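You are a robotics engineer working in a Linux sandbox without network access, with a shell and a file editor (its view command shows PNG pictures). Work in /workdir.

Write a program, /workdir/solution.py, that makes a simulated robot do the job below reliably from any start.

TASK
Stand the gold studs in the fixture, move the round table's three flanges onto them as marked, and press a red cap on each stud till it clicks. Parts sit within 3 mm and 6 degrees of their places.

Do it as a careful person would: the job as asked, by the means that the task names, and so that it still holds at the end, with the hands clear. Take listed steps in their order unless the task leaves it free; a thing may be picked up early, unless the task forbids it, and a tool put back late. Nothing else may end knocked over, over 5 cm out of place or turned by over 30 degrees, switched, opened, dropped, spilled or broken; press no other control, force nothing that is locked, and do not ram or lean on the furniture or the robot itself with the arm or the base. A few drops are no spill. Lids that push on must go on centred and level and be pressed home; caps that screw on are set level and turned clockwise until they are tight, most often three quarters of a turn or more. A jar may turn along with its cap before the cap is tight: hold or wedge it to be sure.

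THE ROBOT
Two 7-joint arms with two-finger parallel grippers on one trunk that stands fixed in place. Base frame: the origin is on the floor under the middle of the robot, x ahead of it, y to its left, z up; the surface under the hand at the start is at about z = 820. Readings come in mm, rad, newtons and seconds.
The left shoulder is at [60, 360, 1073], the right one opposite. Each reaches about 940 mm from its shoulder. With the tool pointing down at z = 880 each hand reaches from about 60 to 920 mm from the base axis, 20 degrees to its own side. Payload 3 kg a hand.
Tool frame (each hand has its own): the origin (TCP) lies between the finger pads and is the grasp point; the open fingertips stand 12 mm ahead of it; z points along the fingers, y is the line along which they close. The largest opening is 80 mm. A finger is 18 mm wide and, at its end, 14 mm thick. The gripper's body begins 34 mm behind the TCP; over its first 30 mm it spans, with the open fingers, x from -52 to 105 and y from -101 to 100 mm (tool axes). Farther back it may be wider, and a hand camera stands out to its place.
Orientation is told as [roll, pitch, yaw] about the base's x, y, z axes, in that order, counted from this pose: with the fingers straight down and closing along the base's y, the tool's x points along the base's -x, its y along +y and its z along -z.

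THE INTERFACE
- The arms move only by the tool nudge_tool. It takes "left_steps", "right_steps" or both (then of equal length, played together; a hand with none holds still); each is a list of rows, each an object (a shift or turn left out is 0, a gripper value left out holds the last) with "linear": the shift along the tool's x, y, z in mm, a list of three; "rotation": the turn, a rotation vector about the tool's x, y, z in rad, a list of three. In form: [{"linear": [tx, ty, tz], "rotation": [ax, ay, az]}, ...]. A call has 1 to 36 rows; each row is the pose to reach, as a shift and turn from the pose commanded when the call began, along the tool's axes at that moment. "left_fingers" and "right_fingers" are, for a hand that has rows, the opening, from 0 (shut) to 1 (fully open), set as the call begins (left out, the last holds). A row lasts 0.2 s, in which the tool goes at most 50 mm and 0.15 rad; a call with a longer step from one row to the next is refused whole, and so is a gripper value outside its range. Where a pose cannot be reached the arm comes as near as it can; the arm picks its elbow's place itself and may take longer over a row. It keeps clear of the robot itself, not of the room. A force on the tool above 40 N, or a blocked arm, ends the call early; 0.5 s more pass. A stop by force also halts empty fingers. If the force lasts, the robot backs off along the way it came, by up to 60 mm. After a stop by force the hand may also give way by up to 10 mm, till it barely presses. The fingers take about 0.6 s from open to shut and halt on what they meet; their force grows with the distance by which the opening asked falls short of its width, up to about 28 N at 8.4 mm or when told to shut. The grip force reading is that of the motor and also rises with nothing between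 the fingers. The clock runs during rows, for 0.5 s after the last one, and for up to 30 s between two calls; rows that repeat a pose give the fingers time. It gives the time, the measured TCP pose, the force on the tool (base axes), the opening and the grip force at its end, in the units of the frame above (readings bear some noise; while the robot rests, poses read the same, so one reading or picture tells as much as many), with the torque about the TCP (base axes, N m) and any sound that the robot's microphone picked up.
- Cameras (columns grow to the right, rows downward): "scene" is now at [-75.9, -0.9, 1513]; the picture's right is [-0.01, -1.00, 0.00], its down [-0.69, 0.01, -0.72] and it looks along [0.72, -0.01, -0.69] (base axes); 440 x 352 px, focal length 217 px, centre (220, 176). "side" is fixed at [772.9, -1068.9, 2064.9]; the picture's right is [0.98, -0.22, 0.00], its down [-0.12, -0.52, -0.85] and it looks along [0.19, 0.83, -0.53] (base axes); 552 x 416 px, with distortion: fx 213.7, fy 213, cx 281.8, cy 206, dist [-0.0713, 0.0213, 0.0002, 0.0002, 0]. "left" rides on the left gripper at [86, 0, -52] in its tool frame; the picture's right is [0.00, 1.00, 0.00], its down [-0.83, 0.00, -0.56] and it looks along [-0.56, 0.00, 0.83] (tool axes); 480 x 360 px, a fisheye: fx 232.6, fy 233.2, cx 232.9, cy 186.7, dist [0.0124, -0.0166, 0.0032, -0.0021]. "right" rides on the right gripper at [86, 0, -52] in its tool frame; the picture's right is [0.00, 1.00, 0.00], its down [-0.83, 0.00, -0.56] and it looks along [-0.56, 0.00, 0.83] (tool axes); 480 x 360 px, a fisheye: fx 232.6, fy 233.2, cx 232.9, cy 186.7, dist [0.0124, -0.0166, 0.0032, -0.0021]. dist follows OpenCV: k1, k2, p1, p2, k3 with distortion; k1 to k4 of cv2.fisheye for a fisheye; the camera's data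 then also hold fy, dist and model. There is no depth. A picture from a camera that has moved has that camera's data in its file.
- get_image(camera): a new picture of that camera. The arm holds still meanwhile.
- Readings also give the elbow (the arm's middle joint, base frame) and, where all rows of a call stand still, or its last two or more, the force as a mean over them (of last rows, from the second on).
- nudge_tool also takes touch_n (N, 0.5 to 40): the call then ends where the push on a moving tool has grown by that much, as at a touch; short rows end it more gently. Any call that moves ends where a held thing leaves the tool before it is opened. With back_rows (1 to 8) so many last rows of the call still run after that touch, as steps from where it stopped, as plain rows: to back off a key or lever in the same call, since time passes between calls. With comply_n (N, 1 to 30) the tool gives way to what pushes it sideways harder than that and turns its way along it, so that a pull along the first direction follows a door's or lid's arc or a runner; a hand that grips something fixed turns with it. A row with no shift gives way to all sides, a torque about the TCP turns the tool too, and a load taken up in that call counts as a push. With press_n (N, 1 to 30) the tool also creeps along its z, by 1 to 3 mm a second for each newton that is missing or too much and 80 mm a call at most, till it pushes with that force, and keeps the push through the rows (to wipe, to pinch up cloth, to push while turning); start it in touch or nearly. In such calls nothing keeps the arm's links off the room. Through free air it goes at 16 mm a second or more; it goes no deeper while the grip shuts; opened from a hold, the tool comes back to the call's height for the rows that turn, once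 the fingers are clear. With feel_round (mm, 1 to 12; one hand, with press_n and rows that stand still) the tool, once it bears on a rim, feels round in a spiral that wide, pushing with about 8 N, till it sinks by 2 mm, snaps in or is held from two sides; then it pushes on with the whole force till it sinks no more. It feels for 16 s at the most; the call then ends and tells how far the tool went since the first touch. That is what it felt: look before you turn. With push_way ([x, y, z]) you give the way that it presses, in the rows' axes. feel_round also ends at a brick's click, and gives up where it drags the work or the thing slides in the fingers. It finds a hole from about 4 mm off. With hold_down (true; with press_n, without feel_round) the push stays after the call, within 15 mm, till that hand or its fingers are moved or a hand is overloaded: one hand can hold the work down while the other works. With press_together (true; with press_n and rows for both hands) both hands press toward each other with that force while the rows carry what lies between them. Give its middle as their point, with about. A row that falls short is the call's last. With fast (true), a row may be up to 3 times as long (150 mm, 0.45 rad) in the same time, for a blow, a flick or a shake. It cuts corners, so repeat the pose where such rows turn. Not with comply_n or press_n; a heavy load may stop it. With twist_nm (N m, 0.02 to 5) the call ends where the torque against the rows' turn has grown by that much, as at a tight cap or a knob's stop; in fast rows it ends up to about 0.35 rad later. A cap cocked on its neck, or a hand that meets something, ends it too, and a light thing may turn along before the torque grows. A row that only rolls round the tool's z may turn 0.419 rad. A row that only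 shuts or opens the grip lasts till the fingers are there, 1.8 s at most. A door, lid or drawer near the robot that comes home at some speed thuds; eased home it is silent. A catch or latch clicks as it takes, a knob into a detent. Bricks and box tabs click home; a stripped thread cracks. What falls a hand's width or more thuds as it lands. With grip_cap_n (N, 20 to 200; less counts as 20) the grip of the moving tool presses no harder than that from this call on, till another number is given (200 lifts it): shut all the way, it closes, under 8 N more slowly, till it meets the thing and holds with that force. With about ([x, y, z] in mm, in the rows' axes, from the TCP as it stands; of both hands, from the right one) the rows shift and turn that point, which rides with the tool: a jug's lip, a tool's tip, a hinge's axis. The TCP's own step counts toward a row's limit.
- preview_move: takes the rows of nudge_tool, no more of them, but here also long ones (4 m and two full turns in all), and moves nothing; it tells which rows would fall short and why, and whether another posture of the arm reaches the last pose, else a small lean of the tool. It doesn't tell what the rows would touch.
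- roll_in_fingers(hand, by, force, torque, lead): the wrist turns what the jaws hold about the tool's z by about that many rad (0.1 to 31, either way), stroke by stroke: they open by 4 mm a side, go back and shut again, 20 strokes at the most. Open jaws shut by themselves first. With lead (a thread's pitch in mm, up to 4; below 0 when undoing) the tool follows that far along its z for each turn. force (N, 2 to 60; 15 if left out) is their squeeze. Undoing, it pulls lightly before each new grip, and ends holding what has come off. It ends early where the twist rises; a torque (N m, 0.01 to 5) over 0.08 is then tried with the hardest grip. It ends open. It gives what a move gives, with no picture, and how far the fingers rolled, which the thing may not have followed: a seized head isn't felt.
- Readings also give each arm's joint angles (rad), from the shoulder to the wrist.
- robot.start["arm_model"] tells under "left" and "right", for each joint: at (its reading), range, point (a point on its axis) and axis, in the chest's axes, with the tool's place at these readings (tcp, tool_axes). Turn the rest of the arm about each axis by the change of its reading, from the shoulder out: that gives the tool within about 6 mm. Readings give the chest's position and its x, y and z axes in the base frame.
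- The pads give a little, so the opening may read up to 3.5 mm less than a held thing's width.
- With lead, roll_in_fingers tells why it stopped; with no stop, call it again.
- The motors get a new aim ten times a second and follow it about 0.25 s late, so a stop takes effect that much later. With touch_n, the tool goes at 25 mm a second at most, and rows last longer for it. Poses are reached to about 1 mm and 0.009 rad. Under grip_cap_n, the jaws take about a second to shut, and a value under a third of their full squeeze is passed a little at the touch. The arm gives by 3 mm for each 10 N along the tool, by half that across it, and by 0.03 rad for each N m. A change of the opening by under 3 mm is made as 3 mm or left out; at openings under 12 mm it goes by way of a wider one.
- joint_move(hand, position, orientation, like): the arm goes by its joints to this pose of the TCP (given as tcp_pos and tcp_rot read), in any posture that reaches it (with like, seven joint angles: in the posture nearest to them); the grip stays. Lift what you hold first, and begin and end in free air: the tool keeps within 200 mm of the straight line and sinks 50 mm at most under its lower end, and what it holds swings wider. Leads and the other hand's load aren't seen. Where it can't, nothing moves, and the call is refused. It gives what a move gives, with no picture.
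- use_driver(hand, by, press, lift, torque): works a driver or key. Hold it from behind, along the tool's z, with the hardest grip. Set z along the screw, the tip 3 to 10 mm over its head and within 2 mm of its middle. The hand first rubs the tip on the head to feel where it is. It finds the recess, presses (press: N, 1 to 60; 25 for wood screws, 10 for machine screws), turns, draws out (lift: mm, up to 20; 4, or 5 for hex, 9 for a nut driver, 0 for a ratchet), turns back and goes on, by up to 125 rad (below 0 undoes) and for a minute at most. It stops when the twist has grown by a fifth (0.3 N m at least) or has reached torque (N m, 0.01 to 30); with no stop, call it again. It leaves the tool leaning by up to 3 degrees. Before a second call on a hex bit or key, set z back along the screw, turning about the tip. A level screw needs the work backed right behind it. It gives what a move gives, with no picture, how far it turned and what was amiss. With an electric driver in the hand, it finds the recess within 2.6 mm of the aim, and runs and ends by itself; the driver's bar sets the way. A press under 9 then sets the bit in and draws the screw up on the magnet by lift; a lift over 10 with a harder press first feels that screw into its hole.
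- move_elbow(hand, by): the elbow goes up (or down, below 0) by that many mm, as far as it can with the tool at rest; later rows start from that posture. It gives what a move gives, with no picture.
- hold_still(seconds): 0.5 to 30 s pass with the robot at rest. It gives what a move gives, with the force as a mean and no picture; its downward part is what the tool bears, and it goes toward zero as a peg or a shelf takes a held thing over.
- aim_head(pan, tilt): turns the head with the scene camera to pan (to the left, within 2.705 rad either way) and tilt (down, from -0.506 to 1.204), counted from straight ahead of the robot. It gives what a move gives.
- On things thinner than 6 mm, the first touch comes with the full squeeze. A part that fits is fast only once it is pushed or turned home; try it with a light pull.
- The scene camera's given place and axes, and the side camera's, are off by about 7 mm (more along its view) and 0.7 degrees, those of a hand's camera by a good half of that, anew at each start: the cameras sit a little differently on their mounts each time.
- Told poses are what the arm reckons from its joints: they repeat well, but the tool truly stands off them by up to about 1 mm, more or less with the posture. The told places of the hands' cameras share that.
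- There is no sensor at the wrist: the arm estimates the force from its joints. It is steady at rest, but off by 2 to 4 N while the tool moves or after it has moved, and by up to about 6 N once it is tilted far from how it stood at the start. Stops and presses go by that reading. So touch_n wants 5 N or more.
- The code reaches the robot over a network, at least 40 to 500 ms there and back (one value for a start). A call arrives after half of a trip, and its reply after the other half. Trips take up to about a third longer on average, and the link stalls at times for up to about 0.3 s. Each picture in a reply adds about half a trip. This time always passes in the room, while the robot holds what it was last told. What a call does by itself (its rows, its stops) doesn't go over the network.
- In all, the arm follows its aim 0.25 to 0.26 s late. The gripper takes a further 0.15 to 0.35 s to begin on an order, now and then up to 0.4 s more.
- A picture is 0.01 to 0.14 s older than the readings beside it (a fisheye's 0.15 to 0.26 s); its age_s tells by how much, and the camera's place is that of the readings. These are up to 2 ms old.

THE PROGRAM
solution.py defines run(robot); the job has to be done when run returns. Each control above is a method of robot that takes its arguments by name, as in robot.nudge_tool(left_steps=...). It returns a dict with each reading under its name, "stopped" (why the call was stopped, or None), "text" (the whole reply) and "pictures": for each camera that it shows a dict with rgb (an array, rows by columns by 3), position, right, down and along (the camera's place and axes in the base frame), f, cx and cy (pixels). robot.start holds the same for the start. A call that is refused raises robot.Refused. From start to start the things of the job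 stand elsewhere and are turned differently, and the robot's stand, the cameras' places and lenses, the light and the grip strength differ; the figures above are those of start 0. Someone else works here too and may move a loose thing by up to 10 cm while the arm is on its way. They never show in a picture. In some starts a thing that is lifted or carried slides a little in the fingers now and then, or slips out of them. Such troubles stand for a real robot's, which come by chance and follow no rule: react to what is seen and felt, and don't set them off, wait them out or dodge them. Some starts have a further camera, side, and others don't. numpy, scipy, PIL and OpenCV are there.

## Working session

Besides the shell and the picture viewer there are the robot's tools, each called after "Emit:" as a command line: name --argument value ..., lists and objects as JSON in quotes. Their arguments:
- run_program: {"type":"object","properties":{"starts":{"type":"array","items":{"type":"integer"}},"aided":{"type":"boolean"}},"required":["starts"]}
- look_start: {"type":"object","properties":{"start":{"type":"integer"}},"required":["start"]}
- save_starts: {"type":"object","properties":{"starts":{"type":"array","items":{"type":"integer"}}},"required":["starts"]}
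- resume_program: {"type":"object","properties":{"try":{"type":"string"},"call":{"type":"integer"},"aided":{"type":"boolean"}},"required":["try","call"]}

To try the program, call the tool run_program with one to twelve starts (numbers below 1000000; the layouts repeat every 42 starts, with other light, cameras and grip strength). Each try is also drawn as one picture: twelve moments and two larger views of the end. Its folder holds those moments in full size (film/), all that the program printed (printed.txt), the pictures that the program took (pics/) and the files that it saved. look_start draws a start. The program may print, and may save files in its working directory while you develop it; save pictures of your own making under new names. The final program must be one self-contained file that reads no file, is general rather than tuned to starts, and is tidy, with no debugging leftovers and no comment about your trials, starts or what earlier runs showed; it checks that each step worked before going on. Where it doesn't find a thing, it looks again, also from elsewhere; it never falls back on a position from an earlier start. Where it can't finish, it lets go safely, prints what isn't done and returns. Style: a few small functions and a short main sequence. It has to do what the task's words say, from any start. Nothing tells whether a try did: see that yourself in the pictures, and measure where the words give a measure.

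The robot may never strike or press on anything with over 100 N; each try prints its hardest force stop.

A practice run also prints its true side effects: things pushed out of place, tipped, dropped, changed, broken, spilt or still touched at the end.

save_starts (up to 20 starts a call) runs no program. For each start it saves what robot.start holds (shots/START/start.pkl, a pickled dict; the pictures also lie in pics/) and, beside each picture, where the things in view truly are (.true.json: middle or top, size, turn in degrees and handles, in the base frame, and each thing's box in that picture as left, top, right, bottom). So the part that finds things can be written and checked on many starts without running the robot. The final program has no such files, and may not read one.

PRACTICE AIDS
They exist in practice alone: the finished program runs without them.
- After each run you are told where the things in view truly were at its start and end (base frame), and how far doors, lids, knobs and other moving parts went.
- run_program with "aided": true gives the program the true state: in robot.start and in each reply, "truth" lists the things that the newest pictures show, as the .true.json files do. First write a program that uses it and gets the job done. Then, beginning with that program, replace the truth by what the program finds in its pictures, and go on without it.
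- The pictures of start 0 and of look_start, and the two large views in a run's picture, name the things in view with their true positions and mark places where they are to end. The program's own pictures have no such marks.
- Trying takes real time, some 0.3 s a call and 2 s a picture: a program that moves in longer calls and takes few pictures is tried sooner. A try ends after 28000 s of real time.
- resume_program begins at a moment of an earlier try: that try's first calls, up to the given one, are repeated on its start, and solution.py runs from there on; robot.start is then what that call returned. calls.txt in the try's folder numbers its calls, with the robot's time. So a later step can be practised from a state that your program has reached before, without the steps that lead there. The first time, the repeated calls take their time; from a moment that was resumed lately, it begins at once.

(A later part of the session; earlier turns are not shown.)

Emit:
run_program --starts '[3,4,12,14,18,19,21,33,37,38,40,41]' --aided true

```text
start 3: the program ran to its end; ended at 58 s after 53 calls; force stops 0; side effects: none; picture: runs/019_start3/film.png
truly, at the start (base frame, mm): gold stud middle [446.0, -29.0, 838.0], turned 151.0 degrees; gold stud middle [530.0, -376.0, 838.0], turned -62.0 degrees; gold stud middle [626.0, -106.0, 838.0], turned -173.0 degrees; gold stud middle [455.0, -69.0, 838.0], turned 30.0 degrees; gold stud middle [574.0, -358.0, 838.0], turned 5.0 degrees; brass flange middle [765.0, 61.0, 894.0], turned -108.0 degrees; copper flange middle [746.0, 296.0, 894.0], turned -119.0 degrees; blue flange middle [609.0, 171.0, 894.0], turned 150.0 degrees; red thread cap middle [555.0, 125.0, 827.0], turned 175.0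 degrees; red thread cap middle [487.0, -205.0, 835.0], turned 85.0 degrees; red thread cap middle [555.0, -149.0, 827.0], turned -107.0 degrees; red thread cap middle [625.0, -157.0, 827.0], turned -76.0 degrees; red thread cap middle [491.0, -319.0, 835.0], turned 1.0 degrees; red thread cap middle [431.0, -109.0, 827.0], turned -78.0 degrees; gauge plunger middle [803.0, -415.0, 1027.0], slid to 0.0 (shut 0.0, open 70.0); stud middle [599.0, -239.0, 841.0], turned 88.0 degrees
truly, at the end (base frame, mm): gold stud middle [613.0, 85.0, 838.0], turned 94.0 degrees; gold stud middle [446.0, -29.0, 838.0], turned 151.0 degrees; gold stud middle [530.0, -376.0, 838.0], turned -62.0 degrees; gold stud middle [626.0, -106.0, 838.0], turned -173.0 degrees; gold stud middle [455.0, -69.0, 838.0], turned 30.0 degrees; gold stud middle [574.0, -358.0, 838.0], turned 5.0 degrees; brass flange middle [765.0, 61.0, 894.0], turned -108.0 degrees; copper flange middle [746.0, 296.0, 894.0], turned -119.0 degrees; blue flange middle [609.0, 171.0, 894.0], turned 150.0 degrees; red thread cap middle [555.0, 125.0, 827.0], turned 175.0 degrees; red thread cap middle [487.0, -205.0, 835.0], turned 85.0 degrees; red thread cap middle [555.0, -149.0, 827.0], turned -107.0 degrees; red thread cap middle [625.0, -157.0, 827.0], turned -76.0 degrees; red thread cap middle [491.0, -319.0, 835.0], turned 1.0 degrees; red thread cap middle [431.0, -109.0, 827.0], turned -78.0 degrees; stud middle [599.0, -239.0, 841.0], turned 88.0 degrees
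truly, parts that move: gauge plunger slides from 0 (shut) to 70 (open) mm: 0 at the start, 0 to 0 on the way, 0 at the end; small round table turns from 0 (shut) to 360 (open) degrees: -0 at the start, -0 to -0 on the way, -0 at the end; round table power switch turns from 0 (shut) to 90 (open) degrees: 0 at the start, 0 to 0 on the way, 0 at the end; round table index button slides from 0 (shut) to 4 (open) mm: -0 at the start, -0 to -0 on the way, -0 at the end; first press button slides from 0 (shut) to 4 (open) mm: -0 at the start, -0 to -0 on the way, -0 at the end

start 4: the program ran to its end; ended at 67 s after 53 calls; force stops 0; side effects: none; picture: runs/019_start4/film.png
truly, at the start (base frame, mm): gold stud middle [721.0, 301.0, 838.0], turned -166.0 degrees; gold stud middle [683.0, -209.0, 838.0], turned -162.0 degrees; gold stud middle [754.0, -157.0, 838.0], turned -26.0 degrees; gold stud middle [587.0, 91.0, 838.0], turned 113.0 degrees; gold stud middle [587.0, -226.0, 838.0], turned 147.0 degrees; gold stud middle [684.0, -54.0, 838.0], turned -125.0 degrees; brass flange middle [936.0, 196.0, 893.0], turned -128.0 degrees; copper flange middle [931.0, 412.0, 894.0], turned 138.0 degrees; blue flange middle [778.0, 258.0, 893.0], turned -114.0 degrees; red thread cap middle [706.0, -164.0, 827.0], turned -55.0 degrees; red thread cap middle [699.0, 195.0, 827.0], turned -174.0 degrees; red thread cap middle [743.0, -294.0, 827.0], turned -15.0 degrees; red thread cap middle [736.0, -227.0, 827.0], turned -76.0 degrees; red thread cap middle [691.0, -283.0, 827.0], turned -57.0 degrees; stud middle [749.0, -89.0, 841.0], turned 88.0 degrees; small round table middle [865.0, 325.0, 882.0], turned to -0.0 degrees (shut 0.0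, open 360.0)
truly, at the end (base frame, mm): gold stud middle [721.0, 301.0, 838.0], turned -166.0 degrees; gold stud middle [683.0, -209.0, 838.0], turned -162.0 degrees; gold stud middle [754.0, -157.0, 838.0], turned -26.0 degrees; gold stud middle [587.0, 91.0, 838.0], turned 113.0 degrees; gold stud middle [587.0, -226.0, 838.0], turned 147.0 degrees; gold stud middle [684.0, -54.0, 838.0], turned -125.0 degrees; brass flange middle [936.0, 196.0, 893.0], turned -128.0 degrees; copper flange middle [931.0, 412.0, 894.0], turned 138.0 degrees; blue flange middle [778.0, 258.0, 893.0], turned -114.0 degrees; red thread cap middle [706.0, -164.0, 827.0], turned -55.0 degrees; red thread cap middle [699.0, 195.0, 827.0], turned -174.0 degrees; red thread cap middle [743.0, -294.0, 827.0], turned -15.0 degrees; red thread cap middle [736.0, -227.0, 827.0], turned -76.0 degrees; red thread cap middle [770.0, 49.0, 827.0], turned 142.0 degrees; red thread cap middle [691.0, -283.0, 827.0], turned -57.0 degrees; stud middle [749.0, -89.0, 841.0], turned 88.0 degrees
truly, parts that move: small round table turns from 0 (shut) to 360 (open) degrees: -0 at the start, -0 to -0 on the way, -0 at the end; round table power switch turns from 0 (shut) to 90 (open) degrees: 0 at the start, 0 to 0 on the way, 0 at the end; round table index button slides from 0 (shut) to 4 (open) mm: -0 at the start, -0 to -0 on the way, -0 at the end

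start 12: the program ran to its end; ended at 56 s after 53 calls; force stops 0; side effects: none; picture: runs/019_start12/film.png
truly, at the start (base frame, mm): gold stud middle [478.0, -269.0, 838.0], turned -83.0 degrees; gold stud middle [450.0, -348.0, 838.0], turned 13.0 degrees; gold stud middle [582.0, 99.0, 841.0], turned 80.0 degrees; gold stud middle [618.0, 134.0, 838.0], turned -144.0 degrees; gold stud middle [600.0, -223.0, 838.0], turned 159.0 degrees; gold stud middle [457.0, 12.0, 838.0], turned 34.0 degrees; brass flange middle [767.0, 144.0, 894.0], turned -155.0 degrees; copper flange middle [715.0, 417.0, 894.0], turned 162.0 degrees; blue flange middle [620.0, 263.0, 894.0], turned -80.0 degrees; red thread cap middle [625.0, 21.0, 827.0], turned 80.0 degrees; red thread cap middle [577.0, 169.0, 827.0], turned 14.0 degrees; red thread cap middle [499.0, -207.0, 835.0], turned 162.0 degrees; red thread cap middle [441.0, 71.0, 827.0], turned 87.0 degrees; red thread cap middle [565.0, -318.0, 827.0], turned 150.0 degrees; gauge plunger middle [803.0, -315.0, 1027.0], slid to 0.0 (shut 0.0, open 70.0); stud middle [599.0, -139.0, 841.0], turned 88.0 degrees
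truly, at the end (base frame, mm): gold stud middle [478.0, -269.0, 838.0], turned -83.0 degrees; gold stud middle [450.0, -348.0, 838.0], turned 13.0 degrees; gold stud middle [582.0, 99.0, 841.0], turned 80.0 degrees; gold stud middle [618.0, 134.0, 838.0], turned -144.0 degrees; gold stud middle [600.0, -223.0, 838.0], turned 159.0 degrees; gold stud middle [457.0, 12.0, 838.0], turned 34.0 degrees; brass flange middle [767.0, 144.0, 894.0], turned -155.0 degrees; copper flange middle [715.0, 417.0, 894.0], turned 162.0 degrees; blue flange middle [620.0, 263.0, 894.0], turned -80.0 degrees; red thread cap middle [625.0, 21.0, 827.0], turned 80.0 degrees; red thread cap middle [577.0, 169.0, 827.0], turned 14.0 degrees; red thread cap middle [499.0, -207.0, 835.0], turned 162.0 degrees; red thread cap middle [441.0, 71.0, 827.0], turned 87.0 degrees; red thread cap middle [565.0, -318.0, 827.0], turned 150.0 degrees; stud middle [599.0, -139.0, 841.0], turned 88.0 degrees; stud middle [611.0, -125.0, 840.0], turned -87.0 degrees
truly, parts that move: gauge plunger slides from 0 (shut) to 70 (open) mm: 0 at the start, 0 to 0 on the way, 0 at the end; small round table turns from 0 (shut) to 360 (open) degrees: -0 at the start, -0 to -0 on the way, -0 at the end; round table power switch turns from 0 (shut) to 90 (open) degrees: 0 at the start, 0 to 0 on the way, 0 at the end; round table index button slides from 0 (shut) to 4 (open) mm: -0 at the start, -0 to -0 on the way, -0 at the end; first press button slides from 0 (shut) to 4 (open) mm: -0 at the start, -0 to -0 on the way, -0 at the end

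start 14: the program ran to its end; ended at 76 s after 53 calls; force stops 0; side effects: none; picture: runs/019_start14/film.png
truly, at the start (base frame, mm): gold stud middle [690.0, 1.0, 838.0], turned 163.0 degrees; gold stud middle [688.0, -460.0, 838.0], turned 60.0 degrees; gold stud middle [535.0, -480.0, 838.0], turned -107.0 degrees; gold stud middle [516.0, -55.0, 827.0], turned -116.0 degrees; gold stud middle [708.0, -531.0, 838.0], turned -36.0 degrees; brass flange middle [833.0, -9.0, 893.0], turned 45.0 degrees; copper flange middle [828.0, 161.0, 893.0], turned -84.0 degrees; blue flange middle [677.0, 93.0, 894.0], turned -40.0 degrees; red thread cap middle [642.0, 21.0, 827.0], turned 111.0 degrees; red thread cap middle [634.0, -366.0, 827.0], turned -149.0 degrees; red thread cap middle [652.0, -101.0, 827.0], turned -120.0 degrees; red thread cap middle [532.0, -143.0, 827.0], turned -73.0 degrees; red thread cap middle [543.0, -95.0, 827.0], turned 106.0 degrees; round table index button middle [631.0, -209.0, 865.0], slid to -0.0 (shut 0.0, open 4.0); round table power switch middle [631.0, -148.0, 872.0], turned to 0.0 degrees (shut 0.0, open 90.0); stud middle [711.0, -325.0, 840.0], turned -87.0 degrees
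truly, at the end (base frame, mm): gold stud middle [690.0, 1.0, 838.0], turned 163.0 degrees; gold stud middle [688.0, -460.0, 838.0], turned 60.0 degrees; gold stud middle [535.0, -480.0, 838.0], turned -107.0 degrees; gold stud middle [516.0, -55.0, 827.0], turned -116.0 degrees; gold stud middle [708.0, -531.0, 838.0], turned -36.0 degrees; gold stud middle [727.0, -191.0, 827.0], turned -4.0 degrees; brass flange middle [833.0, -9.0, 893.0], turned 45.0 degrees; copper flange middle [828.0, 161.0, 893.0], turned -84.0 degrees; blue flange middle [677.0, 93.0, 894.0], turned -40.0 degrees; red thread cap middle [642.0, 21.0, 827.0], turned 111.0 degrees; red thread cap middle [634.0, -366.0, 827.0], turned -149.0 degrees; red thread cap middle [652.0, -101.0, 827.0], turned -120.0 degrees; red thread cap middle [718.0, -218.0, 827.0], turned 4.0 degrees; red thread cap middle [532.0, -143.0, 827.0], turned -73.0 degrees; red thread cap middle [543.0, -95.0, 827.0], turned 106.0 degrees; stud middle [699.0, -339.0, 841.0], turned 88.0 degrees
truly, parts that move: round table index button slides from 0 (shut) to 4 (open) mm: -0 at the start, -0 to -0 on the way, -0 at the end; round table power switch turns from 0 (shut) to 90 (open) degrees: 0 at the start, 0 to 0 on the way, 0 at the end; small round table turns from 0 (shut) to 360 (open) degrees: -0 at the start, -0 to -0 on the way, -0 at the end; first press button slides from 0 (shut) to 4 (open) mm: -0 at the start, -0 to -0 on the way, -0 at the end

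start 18: the program ran to its end; ended at 62 s after 53 calls; force stops 0; side effects: none; picture: runs/019_start18/film.png
truly, at the start (base frame, mm): gold stud middle [772.0, -89.0, 838.0], turned -34.0 degrees; gold stud middle [580.0, 33.0, 838.0], turned -72.0 degrees; gold stud middle [727.0, 138.0, 838.0], turned 28.0 degrees; gold stud middle [674.0, -378.0, 838.0], turned -82.0 degrees; gold stud middle [737.0, -357.0, 838.0], turned 104.0 degrees; brass flange middle [930.0, 115.0, 893.0], turned 130.0 degrees; copper flange middle [910.0, 333.0, 894.0], turned 86.0 degrees; blue flange middle [737.0, 225.0, 891.0], turned -90.0 degrees; red thread cap middle [634.0, -347.0, 827.0], turned 69.0 degrees; red thread cap middle [587.0, -328.0, 827.0], turned -78.0 degrees; red thread cap middle [695.0, -197.0, 827.0], turned -20.0 degrees; red thread cap middle [697.0, -340.0, 827.0], turned -105.0 degrees; red thread cap middle [621.0, -76.0, 827.0], turned -37.0 degrees; red thread cap middle [646.0, -216.0, 835.0], turned 88.0 degrees; round table power switch middle [681.0, 2.0, 872.0], turned to 0.0 degrees (shut 0.0, open 90.0); round table index button middle [681.0, -59.0, 865.0], slid to -0.0 (shut 0.0, open 4.0)
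truly, at the end (base frame, mm): gold stud middle [772.0, -89.0, 838.0], turned -34.0 degrees; gold stud middle [580.0, 33.0, 838.0], turned -72.0 degrees; gold stud middle [727.0, 138.0, 838.0], turned 28.0 degrees; gold stud middle [772.0, 13.0, 827.0], turned 179.0 degrees; gold stud middle [674.0, -378.0, 838.0], turned -82.0 degrees; gold stud middle [737.0, -357.0, 838.0], turned 104.0 degrees; brass flange middle [930.0, 115.0, 893.0], turned 130.0 degrees; copper flange middle [910.0, 333.0, 894.0], turned 86.0 degrees; blue flange middle [737.0, 225.0, 891.0], turned -90.0 degrees; red thread cap middle [634.0, -347.0, 827.0], turned 69.0 degrees; red thread cap middle [587.0, -328.0, 827.0], turned -78.0 degrees; red thread cap middle [695.0, -197.0, 827.0], turned -20.0 degrees; red thread cap middle [697.0, -340.0, 827.0], turned -105.0 degrees; red thread cap middle [621.0, -76.0, 827.0], turned -37.0 degrees; red thread cap middle [646.0, -216.0, 835.0], turned 88.0 degrees; stud middle [749.0, -189.0, 841.0], turned 88.0 degrees
truly, parts that move: round table power switch turns from 0 (shut) to 90 (open) degrees: 0 at the start, 0 to 0 on the way, 0 at the end; round table index button slides from 0 (shut) to 4 (open) mm: -0 at the start, -0 to -0 on the way, -0 at the end; small round table turns from 0 (shut) to 360 (open) degrees: 0 at the start, 0 to 0 on the way, 0 at the end; first press button slides from 0 (shut) to 4 (open) mm: -0 at the start, -0 to -0 on the way, -0 at the end

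start 19: the program ran to its end; ended at 69 s after 53 calls; force stops 0; side effects: none; picture: runs/019_start19/film.png
truly, at the start (base frame, mm): gold stud middle [489.0, -202.0, 838.0], turned 70.0 degrees; gold stud middle [507.0, 43.0, 827.0], turned -66.0 degrees; gold stud middle [506.0, 104.0, 838.0], turned -15.0 degrees; gold stud middle [633.0, -245.0, 838.0], turned 80.0 degrees; gold stud middle [619.0, -195.0, 838.0], turned -176.0 degrees; brass flange middle [824.0, 244.0, 893.0], turned 113.0 degrees; copper flange middle [812.0, 414.0, 894.0], turned -4.0 degrees; blue flange middle [667.0, 368.0, 891.0], turned 78.0 degrees; red thread cap middle [636.0, 191.0, 827.0], turned 173.0 degrees; red thread cap middle [680.0, 13.0, 827.0], turned 109.0 degrees; red thread cap middle [535.0, -278.0, 827.0], turned 75.0 degrees; red thread cap middle [556.0, -230.0, 827.0], turned 47.0 degrees; red thread cap middle [605.0, -5.0, 827.0], turned -14.0 degrees; red thread cap middle [562.0, -68.0, 835.0], turned 118.0 degrees; small round table middle [765.0, 325.0, 882.0], turned to 0.0 degrees (shut 0.0, open 360.0); round table power switch middle [581.0, 102.0, 872.0], turned to 0.0 degrees (shut 0.0, open 90.0)
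truly, at the end (base frame, mm): gold stud middle [489.0, -202.0, 838.0], turned 70.0 degrees; gold stud middle [507.0, 43.0, 827.0], turned -66.0 degrees; gold stud middle [506.0, 104.0, 838.0], turned -15.0 degrees; gold stud middle [633.0, -245.0, 838.0], turned 80.0 degrees; gold stud middle [619.0, -195.0, 838.0], turned -176.0 degrees; gold stud middle [657.0, 256.0, 838.0], turned -76.0 degrees; brass flange middle [824.0, 244.0, 893.0], turned 113.0 degrees; copper flange middle [812.0, 414.0, 894.0], turned -4.0 degrees; blue flange middle [667.0, 368.0, 891.0], turned 78.0 degrees; red thread cap middle [636.0, 191.0, 827.0], turned 173.0 degrees; red thread cap middle [680.0, 13.0, 827.0], turned 109.0 degrees; red thread cap middle [535.0, -278.0, 827.0], turned 75.0 degrees; red thread cap middle [556.0, -230.0, 827.0], turned 47.0 degrees; red thread cap middle [605.0, -5.0, 827.0], turned -14.0 degrees; red thread cap middle [562.0, -68.0, 835.0], turned 118.0 degrees; stud middle [649.0, -89.0, 841.0], turned 88.0 degrees
truly, parts that move: small round table turns from 0 (shut) to 360 (open) degrees: 0 at the start, 0 to 0 on the way, 0 at the end; round table power switch turns from 0 (shut) to 90 (open) degrees: 0 at the start, 0 to 0 on the way, 0 at the end; round table index button slides from 0 (shut) to 4 (open) mm: -0 at the start, -0 to -0 on the way, -0 at the end; first press button slides from 0 (shut) to 4 (open) mm: -0 at the start, -0 to -0 on the way, -0 at the end

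start 21: the program ran to its end; ended at 60 s after 53 calls; force stops 0; side effects: none; picture: runs/019_start21/film.png
truly, at the start (base frame, mm): gold stud middle [657.0, -268.0, 838.0], turned 92.0 degrees; gold stud middle [683.0, 193.0, 838.0], turned 104.0 degrees; gold stud middle [589.0, 99.0, 838.0], turned 20.0 degrees; gold stud middle [617.0, -271.0, 838.0], turned -174.0 degrees; gold stud middle [534.0, 11.0, 838.0], turned 109.0 degrees; brass flange middle [869.0, 165.0, 894.0], turned 147.0 degrees; copper flange middle [847.0, 354.0, 893.0], turned 1.0 degrees; blue flange middle [692.0, 227.0, 894.0], turned 54.0 degrees; red thread cap middle [737.0, 8.0, 827.0], turned -115.0 degrees; red thread cap middle [582.0, -207.0, 835.0], turned -102.0 degrees; red thread cap middle [691.0, -225.0, 827.0], turned 95.0 degrees; red thread cap middle [561.0, -326.0, 827.0], turned -40.0 degrees; red thread cap middle [636.0, -89.0, 827.0], turned -35.0 degrees; red thread cap middle [532.0, 61.0, 827.0], turned -172.0 degrees; round table power switch middle [631.0, 52.0, 872.0], turned to 0.0 degrees (shut 0.0, open 90.0); small round table middle [815.0, 275.0, 882.0], turned to 0.0 degrees (shut 0.0, open 360.0)
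truly, at the end (base frame, mm): gold stud middle [657.0, -268.0, 838.0], turned 92.0 degrees; gold stud middle [683.0, 193.0, 838.0], turned 104.0 degrees; gold stud middle [589.0, 99.0, 838.0], turned 20.0 degrees; gold stud middle [691.0, 243.0, 838.0], turned 125.0 degrees; gold stud middle [617.0, -271.0, 838.0], turned -174.0 degrees; gold stud middle [534.0, 11.0, 838.0], turned 109.0 degrees; brass flange middle [869.0, 165.0, 894.0], turned 147.0 degrees; copper flange middle [847.0, 354.0, 893.0], turned 1.0 degrees; blue flange middle [692.0, 227.0, 894.0], turned 54.0 degrees; red thread cap middle [737.0, 8.0, 827.0], turned -115.0 degrees; red thread cap middle [582.0, -207.0, 835.0], turned -102.0 degrees; red thread cap middle [691.0, -225.0, 827.0], turned 95.0 degrees; red thread cap middle [561.0, -326.0, 827.0], turned -40.0 degrees; red thread cap middle [636.0, -89.0, 827.0], turned -35.0 degrees; red thread cap middle [532.0, 61.0, 827.0], turned -172.0 degrees; stud middle [699.0, -139.0, 841.0], turned 88.0 degrees
truly, parts that move: round table power switch turns from 0 (shut) to 90 (open) degrees: 0 at the start, 0 to 0 on the way, 0 at the end; small round table turns from 0 (shut) to 360 (open) degrees: 0 at the start, 0 to 0 on the way, 0 at the end; round table index button slides from 0 (shut) to 4 (open) mm: -0 at the start, -0 to -0 on the way, -0 at the end; first press button slides from 0 (shut) to 4 (open) mm: -0 at the start, -0 to -0 on the way, -0 at the end

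start 33: the program ran to its end; ended at 66 s after 53 calls; force stops 0; side effects: none; picture: runs/019_start33/film.png
truly, at the start (base frame, mm): gold stud middle [590.0, 20.0, 838.0], turned 36.0 degrees; gold stud middle [726.0, 95.0, 838.0], turned 66.0 degrees; gold stud middle [627.0, -350.0, 838.0], turned 132.0 degrees; gold stud middle [773.0, -100.0, 838.0], turned 32.0 degrees; gold stud middle [688.0, 153.0, 838.0], turned -104.0 degrees; gold stud middle [687.0, -131.0, 838.0], turned -160.0 degrees; brass flange middle [865.0, 97.0, 891.0], turned 0.0 degrees; copper flange middle [879.0, 308.0, 894.0], turned -116.0 degrees; blue flange middle [737.0, 225.0, 891.0], turned -90.0 degrees; red thread cap middle [583.0, 131.0, 830.0], turned -162.0 degrees; red thread cap middle [591.0, -33.0, 827.0], turned -142.0 degrees; red thread cap middle [709.0, -273.0, 827.0], turned -103.0 degrees; red thread cap middle [606.0, -73.0, 827.0], turned 75.0 degrees; red thread cap middle [685.0, 69.0, 827.0], turned -165.0 degrees; round table index button middle [681.0, -59.0, 865.0], slid to -0.0 (shut 0.0, open 4.0); round table power switch middle [681.0, 2.0, 872.0], turned to 0.0 degrees (shut 0.0, open 90.0)
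truly, at the end (base frame, mm): gold stud middle [590.0, 20.0, 838.0], turned 36.0 degrees; gold stud middle [726.0, 95.0, 838.0], turned 66.0 degrees; gold stud middle [627.0, -350.0, 838.0], turned 132.0 degrees; gold stud middle [773.0, -100.0, 838.0], turned 32.0 degrees; gold stud middle [688.0, 153.0, 838.0], turned -104.0 degrees; gold stud middle [687.0, -131.0, 838.0], turned -160.0 degrees; brass flange middle [865.0, 97.0, 891.0], turned 0.0 degrees; copper flange middle [879.0, 308.0, 894.0], turned -116.0 degrees; blue flange middle [737.0, 225.0, 891.0], turned -90.0 degrees; red thread cap middle [583.0, 131.0, 830.0], turned -162.0 degrees; red thread cap middle [591.0, -33.0, 827.0], turned -142.0 degrees; red thread cap middle [709.0, -273.0, 827.0], turned -103.0 degrees; red thread cap middle [771.0, -54.0, 827.0], turned 1.0 degrees; red thread cap middle [606.0, -73.0, 827.0], turned 75.0 degrees; red thread cap middle [685.0, 69.0, 827.0], turned -165.0 degrees; stud middle [749.0, -189.0, 841.0], turned 88.0 degrees
truly, parts that move: round table index button slides from 0 (shut) to 4 (open) mm: -0 at the start, -0 to -0 on the way, -0 at the end; round table power switch turns from 0 (shut) to 90 (open) degrees: 0 at the start, 0 to 0 on the way, 0 at the end; small round table turns from 0 (shut) to 360 (open) degrees: -0 at the start, -0 to -0 on the way, -0 at the end; first press button slides from 0 (shut) to 4 (open) mm: -0 at the start, -0 to -0 on the way, -0 at the end

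start 37: the program crashed; ended at 54 s after 37 calls; force stops 0; side effects: none; picture: runs/019_start37/film.png
truly, at the start (base frame, mm): gold stud middle [638.0, 124.0, 842.0], turned -6.0 degrees; gold stud middle [775.0, -352.0, 838.0], turned 168.0 degrees; gold stud middle [751.0, -119.0, 827.0], turned -180.0 degrees; gold stud middle [791.0, -270.0, 838.0], turned 82.0 degrees; gold stud middle [778.0, 68.0, 838.0], turned -89.0 degrees; brass flange middle [938.0, 77.0, 894.0], turned 171.0 degrees; copper flange middle [915.0, 353.0, 891.0], turned 180.0 degrees; blue flange middle [830.0, 203.0, 894.0], turned -145.0 degrees; red thread cap middle [740.0, -292.0, 827.0], turned 121.0 degrees; red thread cap middle [633.0, -297.0, 827.0], turned 131.0 degrees; red thread cap middle [692.0, -142.0, 835.0], turned 121.0 degrees; red thread cap middle [634.0, -63.0, 827.0], turned 81.0 degrees; red thread cap middle [629.0, -8.0, 827.0], turned -106.0 degrees; red thread cap middle [682.0, -371.0, 827.0], turned -19.0 degrees; round table index button middle [731.0, -59.0, 865.0], slid to -0.0 (shut 0.0, open 4.0); stud middle [799.0, -189.0, 841.0], turned 88.0 degrees
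truly, at the end (base frame, mm): gold stud middle [638.0, 124.0, 842.0], turned -6.0 degrees; gold stud middle [836.0, -49.0, 827.0], turned 90.0 degrees; gold stud middle [751.0, -119.0, 827.0], turned -180.0 degrees; gold stud middle [778.0, 68.0, 838.0], turned -89.0 degrees; brass flange middle [938.0, 77.0, 894.0], turned 171.0 degrees; copper flange middle [915.0, 353.0, 891.0], turned 180.0 degrees; blue flange middle [830.0, 203.0, 894.0], turned -145.0 degrees; red thread cap middle [692.0, -142.0, 835.0], turned 121.0 degrees; red thread cap middle [634.0, -63.0, 827.0], turned 81.0 degrees; red thread cap middle [629.0, -8.0, 827.0], turned -106.0 degrees; round table power switch middle [731.0, 2.0, 872.0], turned to 0.0 degrees (shut 0.0, open 90.0); round table index button middle [731.0, -59.0, 865.0], slid to -0.0 (shut 0.0, open 4.0); stud middle [811.0, -175.0, 840.0], turned -87.0 degrees; steel cup middle [810.0, -180.0, 845.0], turned -90.0 degrees; stud middle [788.0, -180.0, 831.0], turned 175.0 degrees; stud middle [799.0, -189.0, 841.0], turned 88.0 degrees
truly, parts that move: round table index button slides from 0 (shut) to 4 (open) mm: -0 at the start, -0 to -0 on the way, -0 at the end; round table power switch turns from 0 (shut) to 90 (open) degrees: 0 at the start, 0 to 0 on the way, 0 at the end; small round table turns from 0 (shut) to 360 (open) degrees: -0 at the start, -0 to -0 on the way, -0 at the end
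Traceback (most recent call last):
  File "solution.py", line 486, in run
    v=c.look_at(R,S.point(x,y,830),yaw,el,d); log(x,y,yaw,v is not None,np.array(R.joints))
  File "solution.py", line 445, in look_at
    if self.try_travel(arm, pose):
       ~~~~~~~~~~~~~~~^^^^^^^^^^^
  File "solution.py", line 437, in try_travel
    arm.move(pose)
    ~~~~~~~~^^^^^^
  File "solution.py", line 179, in move
    raise Trouble(f"the {self.side} hand did not get there ({reply['stopped'] or 'out of reach'})")
<run_path>.Trouble: the right hand did not get there (out of reach)

start 38: the program ran to its end; ended at 74 s after 50 calls; force stops 0; side effects: none; picture: runs/019_start38/film.png
truly, at the start (base frame, mm): gold stud middle [794.0, 236.0, 838.0], turned 78.0 degrees; gold stud middle [669.0, 72.0, 838.0], turned -56.0 degrees; gold stud middle [638.0, 29.0, 838.0], turned 122.0 degrees; gold stud middle [756.0, -273.0, 838.0], turned -32.0 degrees; gold stud middle [780.0, -232.0, 838.0], turned 63.0 degrees; gold stud middle [633.0, 146.0, 838.0], turned 159.0 degrees; brass flange middle [929.0, 185.0, 893.0], turned 175.0 degrees; copper flange middle [924.0, 412.0, 894.0], turned 83.0 degrees; blue flange middle [787.0, 325.0, 891.0], turned -90.0 degrees; red thread cap middle [748.0, -5.0, 827.0], turned 59.0 degrees; red thread cap middle [653.0, -264.0, 827.0], turned 160.0 degrees; red thread cap middle [777.0, -192.0, 827.0], turned 79.0 degrees; red thread cap middle [685.0, -213.0, 827.0], turned 56.0 degrees; red thread cap middle [642.0, -209.0, 827.0], turned 85.0 degrees; round table index button middle [731.0, 41.0, 865.0], slid to -0.0 (shut 0.0, open 4.0); stud middle [799.0, -89.0, 841.0], turned 88.0 degrees
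truly, at the end (base frame, mm): gold stud middle [794.0, 236.0, 838.0], turned 78.0 degrees; gold stud middle [669.0, 72.0, 838.0], turned -56.0 degrees; gold stud middle [638.0, 29.0, 838.0], turned 122.0 degrees; gold stud middle [756.0, -273.0, 838.0], turned -32.0 degrees; gold stud middle [780.0, -232.0, 838.0], turned 63.0 degrees; gold stud middle [633.0, 146.0, 838.0], turned 159.0 degrees; brass flange middle [929.0, 185.0, 893.0], turned 175.0 degrees; copper flange middle [924.0, 412.0, 894.0], turned 83.0 degrees; blue flange middle [787.0, 325.0, 891.0], turned -90.0 degrees; red thread cap middle [748.0, -5.0, 827.0], turned 59.0 degrees; red thread cap middle [827.0, 113.0, 827.0], turned 106.0 degrees; red thread cap middle [653.0, -264.0, 827.0], turned 160.0 degrees; red thread cap middle [777.0, -192.0, 827.0], turned 79.0 degrees; red thread cap middle [685.0, -213.0, 827.0], turned 56.0 degrees; red thread cap middle [642.0, -209.0, 827.0], turned 85.0 degrees; stud middle [799.0, -89.0, 841.0], turned 88.0 degrees
truly, parts that move: round table index button slides from 0 (shut) to 4 (open) mm: -0 at the start, -0 to -0 on the way, -0 at the end; round table power switch turns from 0 (shut) to 90 (open) degrees: 0 at the start, 0 to 0 on the way, 0 at the end; small round table turns from 0 (shut) to 360 (open) degrees: 0 at the start, 0 to 0 on the way, 0 at the end; first press button slides from 0 (shut) to 4 (open) mm: -0 at the start, -0 to -0 on the way, -0 at the end

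start 40: the program ran to its end; ended at 63 s after 53 calls; force stops 0; side effects: none; picture: runs/019_start40/film.png
truly, at the start (base frame, mm): gold stud middle [728.0, 154.0, 838.0], turned -96.0 degrees; gold stud middle [571.0, 59.0, 838.0], turned -15.0 degrees; gold stud middle [658.0, -248.0, 838.0], turned 16.0 degrees; gold stud middle [639.0, -193.0, 838.0], turned 8.0 degrees; gold stud middle [574.0, -311.0, 838.0], turned -146.0 degrees; brass flange middle [815.0, 147.0, 891.0], turned 0.0 degrees; copper flange middle [846.0, 386.0, 894.0], turned -35.0 degrees; blue flange middle [687.0, 275.0, 891.0], turned -90.0 degrees; red thread cap middle [665.0, -305.0, 827.0], turned -10.0 degrees; red thread cap middle [564.0, -350.0, 827.0], turned 69.0 degrees; red thread cap middle [677.0, -216.0, 827.0], turned -92.0 degrees; red thread cap middle [663.0, -61.0, 827.0], turned -139.0 degrees; red thread cap middle [643.0, 161.0, 827.0], turned -75.0 degrees; red thread cap middle [693.0, 154.0, 827.0], turned 177.0 degrees; gauge plunger middle [903.0, -315.0, 1027.0], slid to 0.0 (shut 0.0, open 70.0); stud middle [699.0, -139.0, 841.0], turned 88.0 degrees
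truly, at the end (base frame, mm): gold stud middle [728.0, 154.0, 838.0], turned -96.0 degrees; gold stud middle [700.0, 237.0, 838.0], turned -23.0 degrees; gold stud middle [571.0, 59.0, 838.0], turned -15.0 degrees; gold stud middle [658.0, -248.0, 838.0], turned 16.0 degrees; gold stud middle [639.0, -193.0, 838.0], turned 8.0 degrees; gold stud middle [574.0, -311.0, 838.0], turned -146.0 degrees; brass flange middle [815.0, 147.0, 891.0], turned 0.0 degrees; copper flange middle [846.0, 386.0, 894.0], turned -35.0 degrees; blue flange middle [687.0, 275.0, 891.0], turned -90.0 degrees; red thread cap middle [665.0, -305.0, 827.0], turned -10.0 degrees; red thread cap middle [564.0, -350.0, 827.0], turned 69.0 degrees; red thread cap middle [677.0, -216.0, 827.0], turned -92.0 degrees; red thread cap middle [663.0, -61.0, 827.0], turned -139.0 degrees; red thread cap middle [643.0, 161.0, 827.0], turned -75.0 degrees; red thread cap middle [693.0, 154.0, 827.0], turned 177.0 degrees; stud middle [699.0, -139.0, 841.0], turned 88.0 degrees
truly, parts that move: gauge plunger slides from 0 (shut) to 70 (open) mm: 0 at the start, 0 to 0 on the way, 0 at the end; round table power switch turns from 0 (shut) to 90 (open) degrees: 0 at the start, 0 to 0 on the way, 0 at the end; small round table turns from 0 (shut) to 360 (open) degrees: 0 at the start, 0 to 0 on the way, 0 at the end; round table index button slides from 0 (shut) to 4 (open) mm: -0 at the start, -0 to -0 on the way, -0 at the end

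start 41: the program ran to its end; ended at 60 s after 53 calls; force stops 0; side effects: none; picture: runs/019_start41/film.png
truly, at the start (base frame, mm): gold stud middle [723.0, -42.0, 838.0], turned -170.0 degrees; gold stud middle [649.0, -299.0, 838.0], turned -6.0 degrees; gold stud middle [646.0, -256.0, 838.0], turned 120.0 degrees; gold stud middle [691.0, -226.0, 838.0], turned -36.0 degrees; gold stud middle [633.0, -207.0, 838.0], turned -58.0 degrees; brass flange middle [868.0, 154.0, 894.0], turned -128.0 degrees; copper flange middle [875.0, 384.0, 893.0], turned 88.0 degrees; blue flange middle [668.0, 246.0, 894.0], turned 88.0 degrees; red thread cap middle [670.0, 177.0, 827.0], turned 58.0 degrees; red thread cap middle [603.0, 124.0, 831.0], turned 180.0 degrees; red thread cap middle [535.0, 242.0, 831.0], turned -133.0 degrees; red thread cap middle [526.0, -136.0, 827.0], turned -174.0 degrees; red thread cap middle [559.0, -267.0, 827.0], turned -138.0 degrees; red thread cap middle [557.0, 74.0, 827.0], turned 15.0 degrees; gauge plunger middle [903.0, -315.0, 1027.0], slid to 0.0 (shut 0.0, open 70.0); stud middle [699.0, -139.0, 841.0], turned 88.0 degrees
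truly, at the end (base frame, mm): gold stud middle [723.0, -42.0, 838.0], turned -170.0 degrees; gold stud middle [649.0, -299.0, 838.0], turned -6.0 degrees; gold stud middle [646.0, -256.0, 838.0], turned 120.0 degrees; gold stud middle [726.0, 168.0, 838.0], turned -64.0 degrees; gold stud middle [691.0, -226.0, 838.0], turned -36.0 degrees; gold stud middle [633.0, -207.0, 838.0], turned -58.0 degrees; brass flange middle [868.0, 154.0, 894.0], turned -128.0 degrees; copper flange middle [875.0, 384.0, 893.0], turned 88.0 degrees; blue flange middle [668.0, 246.0, 894.0], turned 88.0 degrees; red thread cap middle [670.0, 177.0, 827.0], turned 58.0 degrees; red thread cap middle [603.0, 124.0, 831.0], turned 180.0 degrees; red thread cap middle [535.0, 242.0, 831.0], turned -133.0 degrees; red thread cap middle [526.0, -136.0, 827.0], turned -174.0 degrees; red thread cap middle [559.0, -267.0, 827.0], turned -138.0 degrees; red thread cap middle [557.0, 74.0, 827.0], turned 15.0 degrees; stud middle [699.0, -139.0, 841.0], turned 88.0 degrees
truly, parts that move: gauge plunger slides from 0 (shut) to 70 (open) mm: 0 at the start, 0 to 0 on the way, 0 at the end; small round table turns from 0 (shut) to 360 (open) degrees: -0 at the start, -0 to -0 on the way, -0 at the end; round table power switch turns from 0 (shut) to 90 (open) degrees: 0 at the start, 0 to 0 on the way, 0 at the end; round table index button slides from 0 (shut) to 4 (open) mm: -0 at the start, -0 to -0 on the way, -0 at the end
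```

```bash
cd /workdir; grep -h -E "preview|False" runs/019*/log.txt | cut -c1-260 | head -30; for d in runs/019*; do head -1 $d/log.txt; done
```

```text
[  48|  44|v10] -130 -270 90 False [ 0.2  0.7  0.5  1.3 -0.4  1.2  0.8]
[  48|  45|v10]    preview right [663.5  49.5 977.3   0.   -0. ] -> [819.4 -11.7 951.2 175.   30. ] 4 right hand would fall short: row 2, 3 (row 2: the arm is stretched; short by 18.0 mm and 0.332 rad; another posture of the arm reaches the last pose)
[  48|  46|v10]    preview right [663.5  49.5 977.3   0.   -0. ] -> [822.5 -12.  949.6 175.   32. ] 4 right hand would fall short: row 2, 3 (row 2: the arm is stretched; short by 26.0 mm and 0.436 rad; another posture of the arm reaches the last pose)
[  48|  46|v10] -110 -330 175 False [ 0.2  0.7  0.5  1.3 -0.4  1.2  0.8]
[   4|   4|v1] 0.7115025 [712.5 272.5   0. ] 0
[   4|   4|v1] 0.7716503 [815.  70.   0.] 0
[   3|   4|v1] 0.6885315 [862.5 222.5   0. ] 0
[   4|   5|v1] 0.7167455 [760.  322.5   0. ] 0
[   3|   5|v1] 0.63927203 [817.5 272.5   0. ] 0
[   3|   4|v1] 0.68746346 [710.  172.5   0. ] 0
[   4|   4|v1] 0.7549809 [855.  222.5   0. ] 0
[   4|   4|v1] 0.72415274 [912.5 225.    0. ] 0
[   5|   5|v1] 0.7831573 [910. 320.   0.] 0
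[   5|   5|v1] 0.7117011 [852.5 327.5   0. ] 0
[   3|   4|v1] 0.71589684 [812.5 277.5   0. ] 0
[   4|   7|v1] 0.7597934 [810.  272.5   0. ] 0
```

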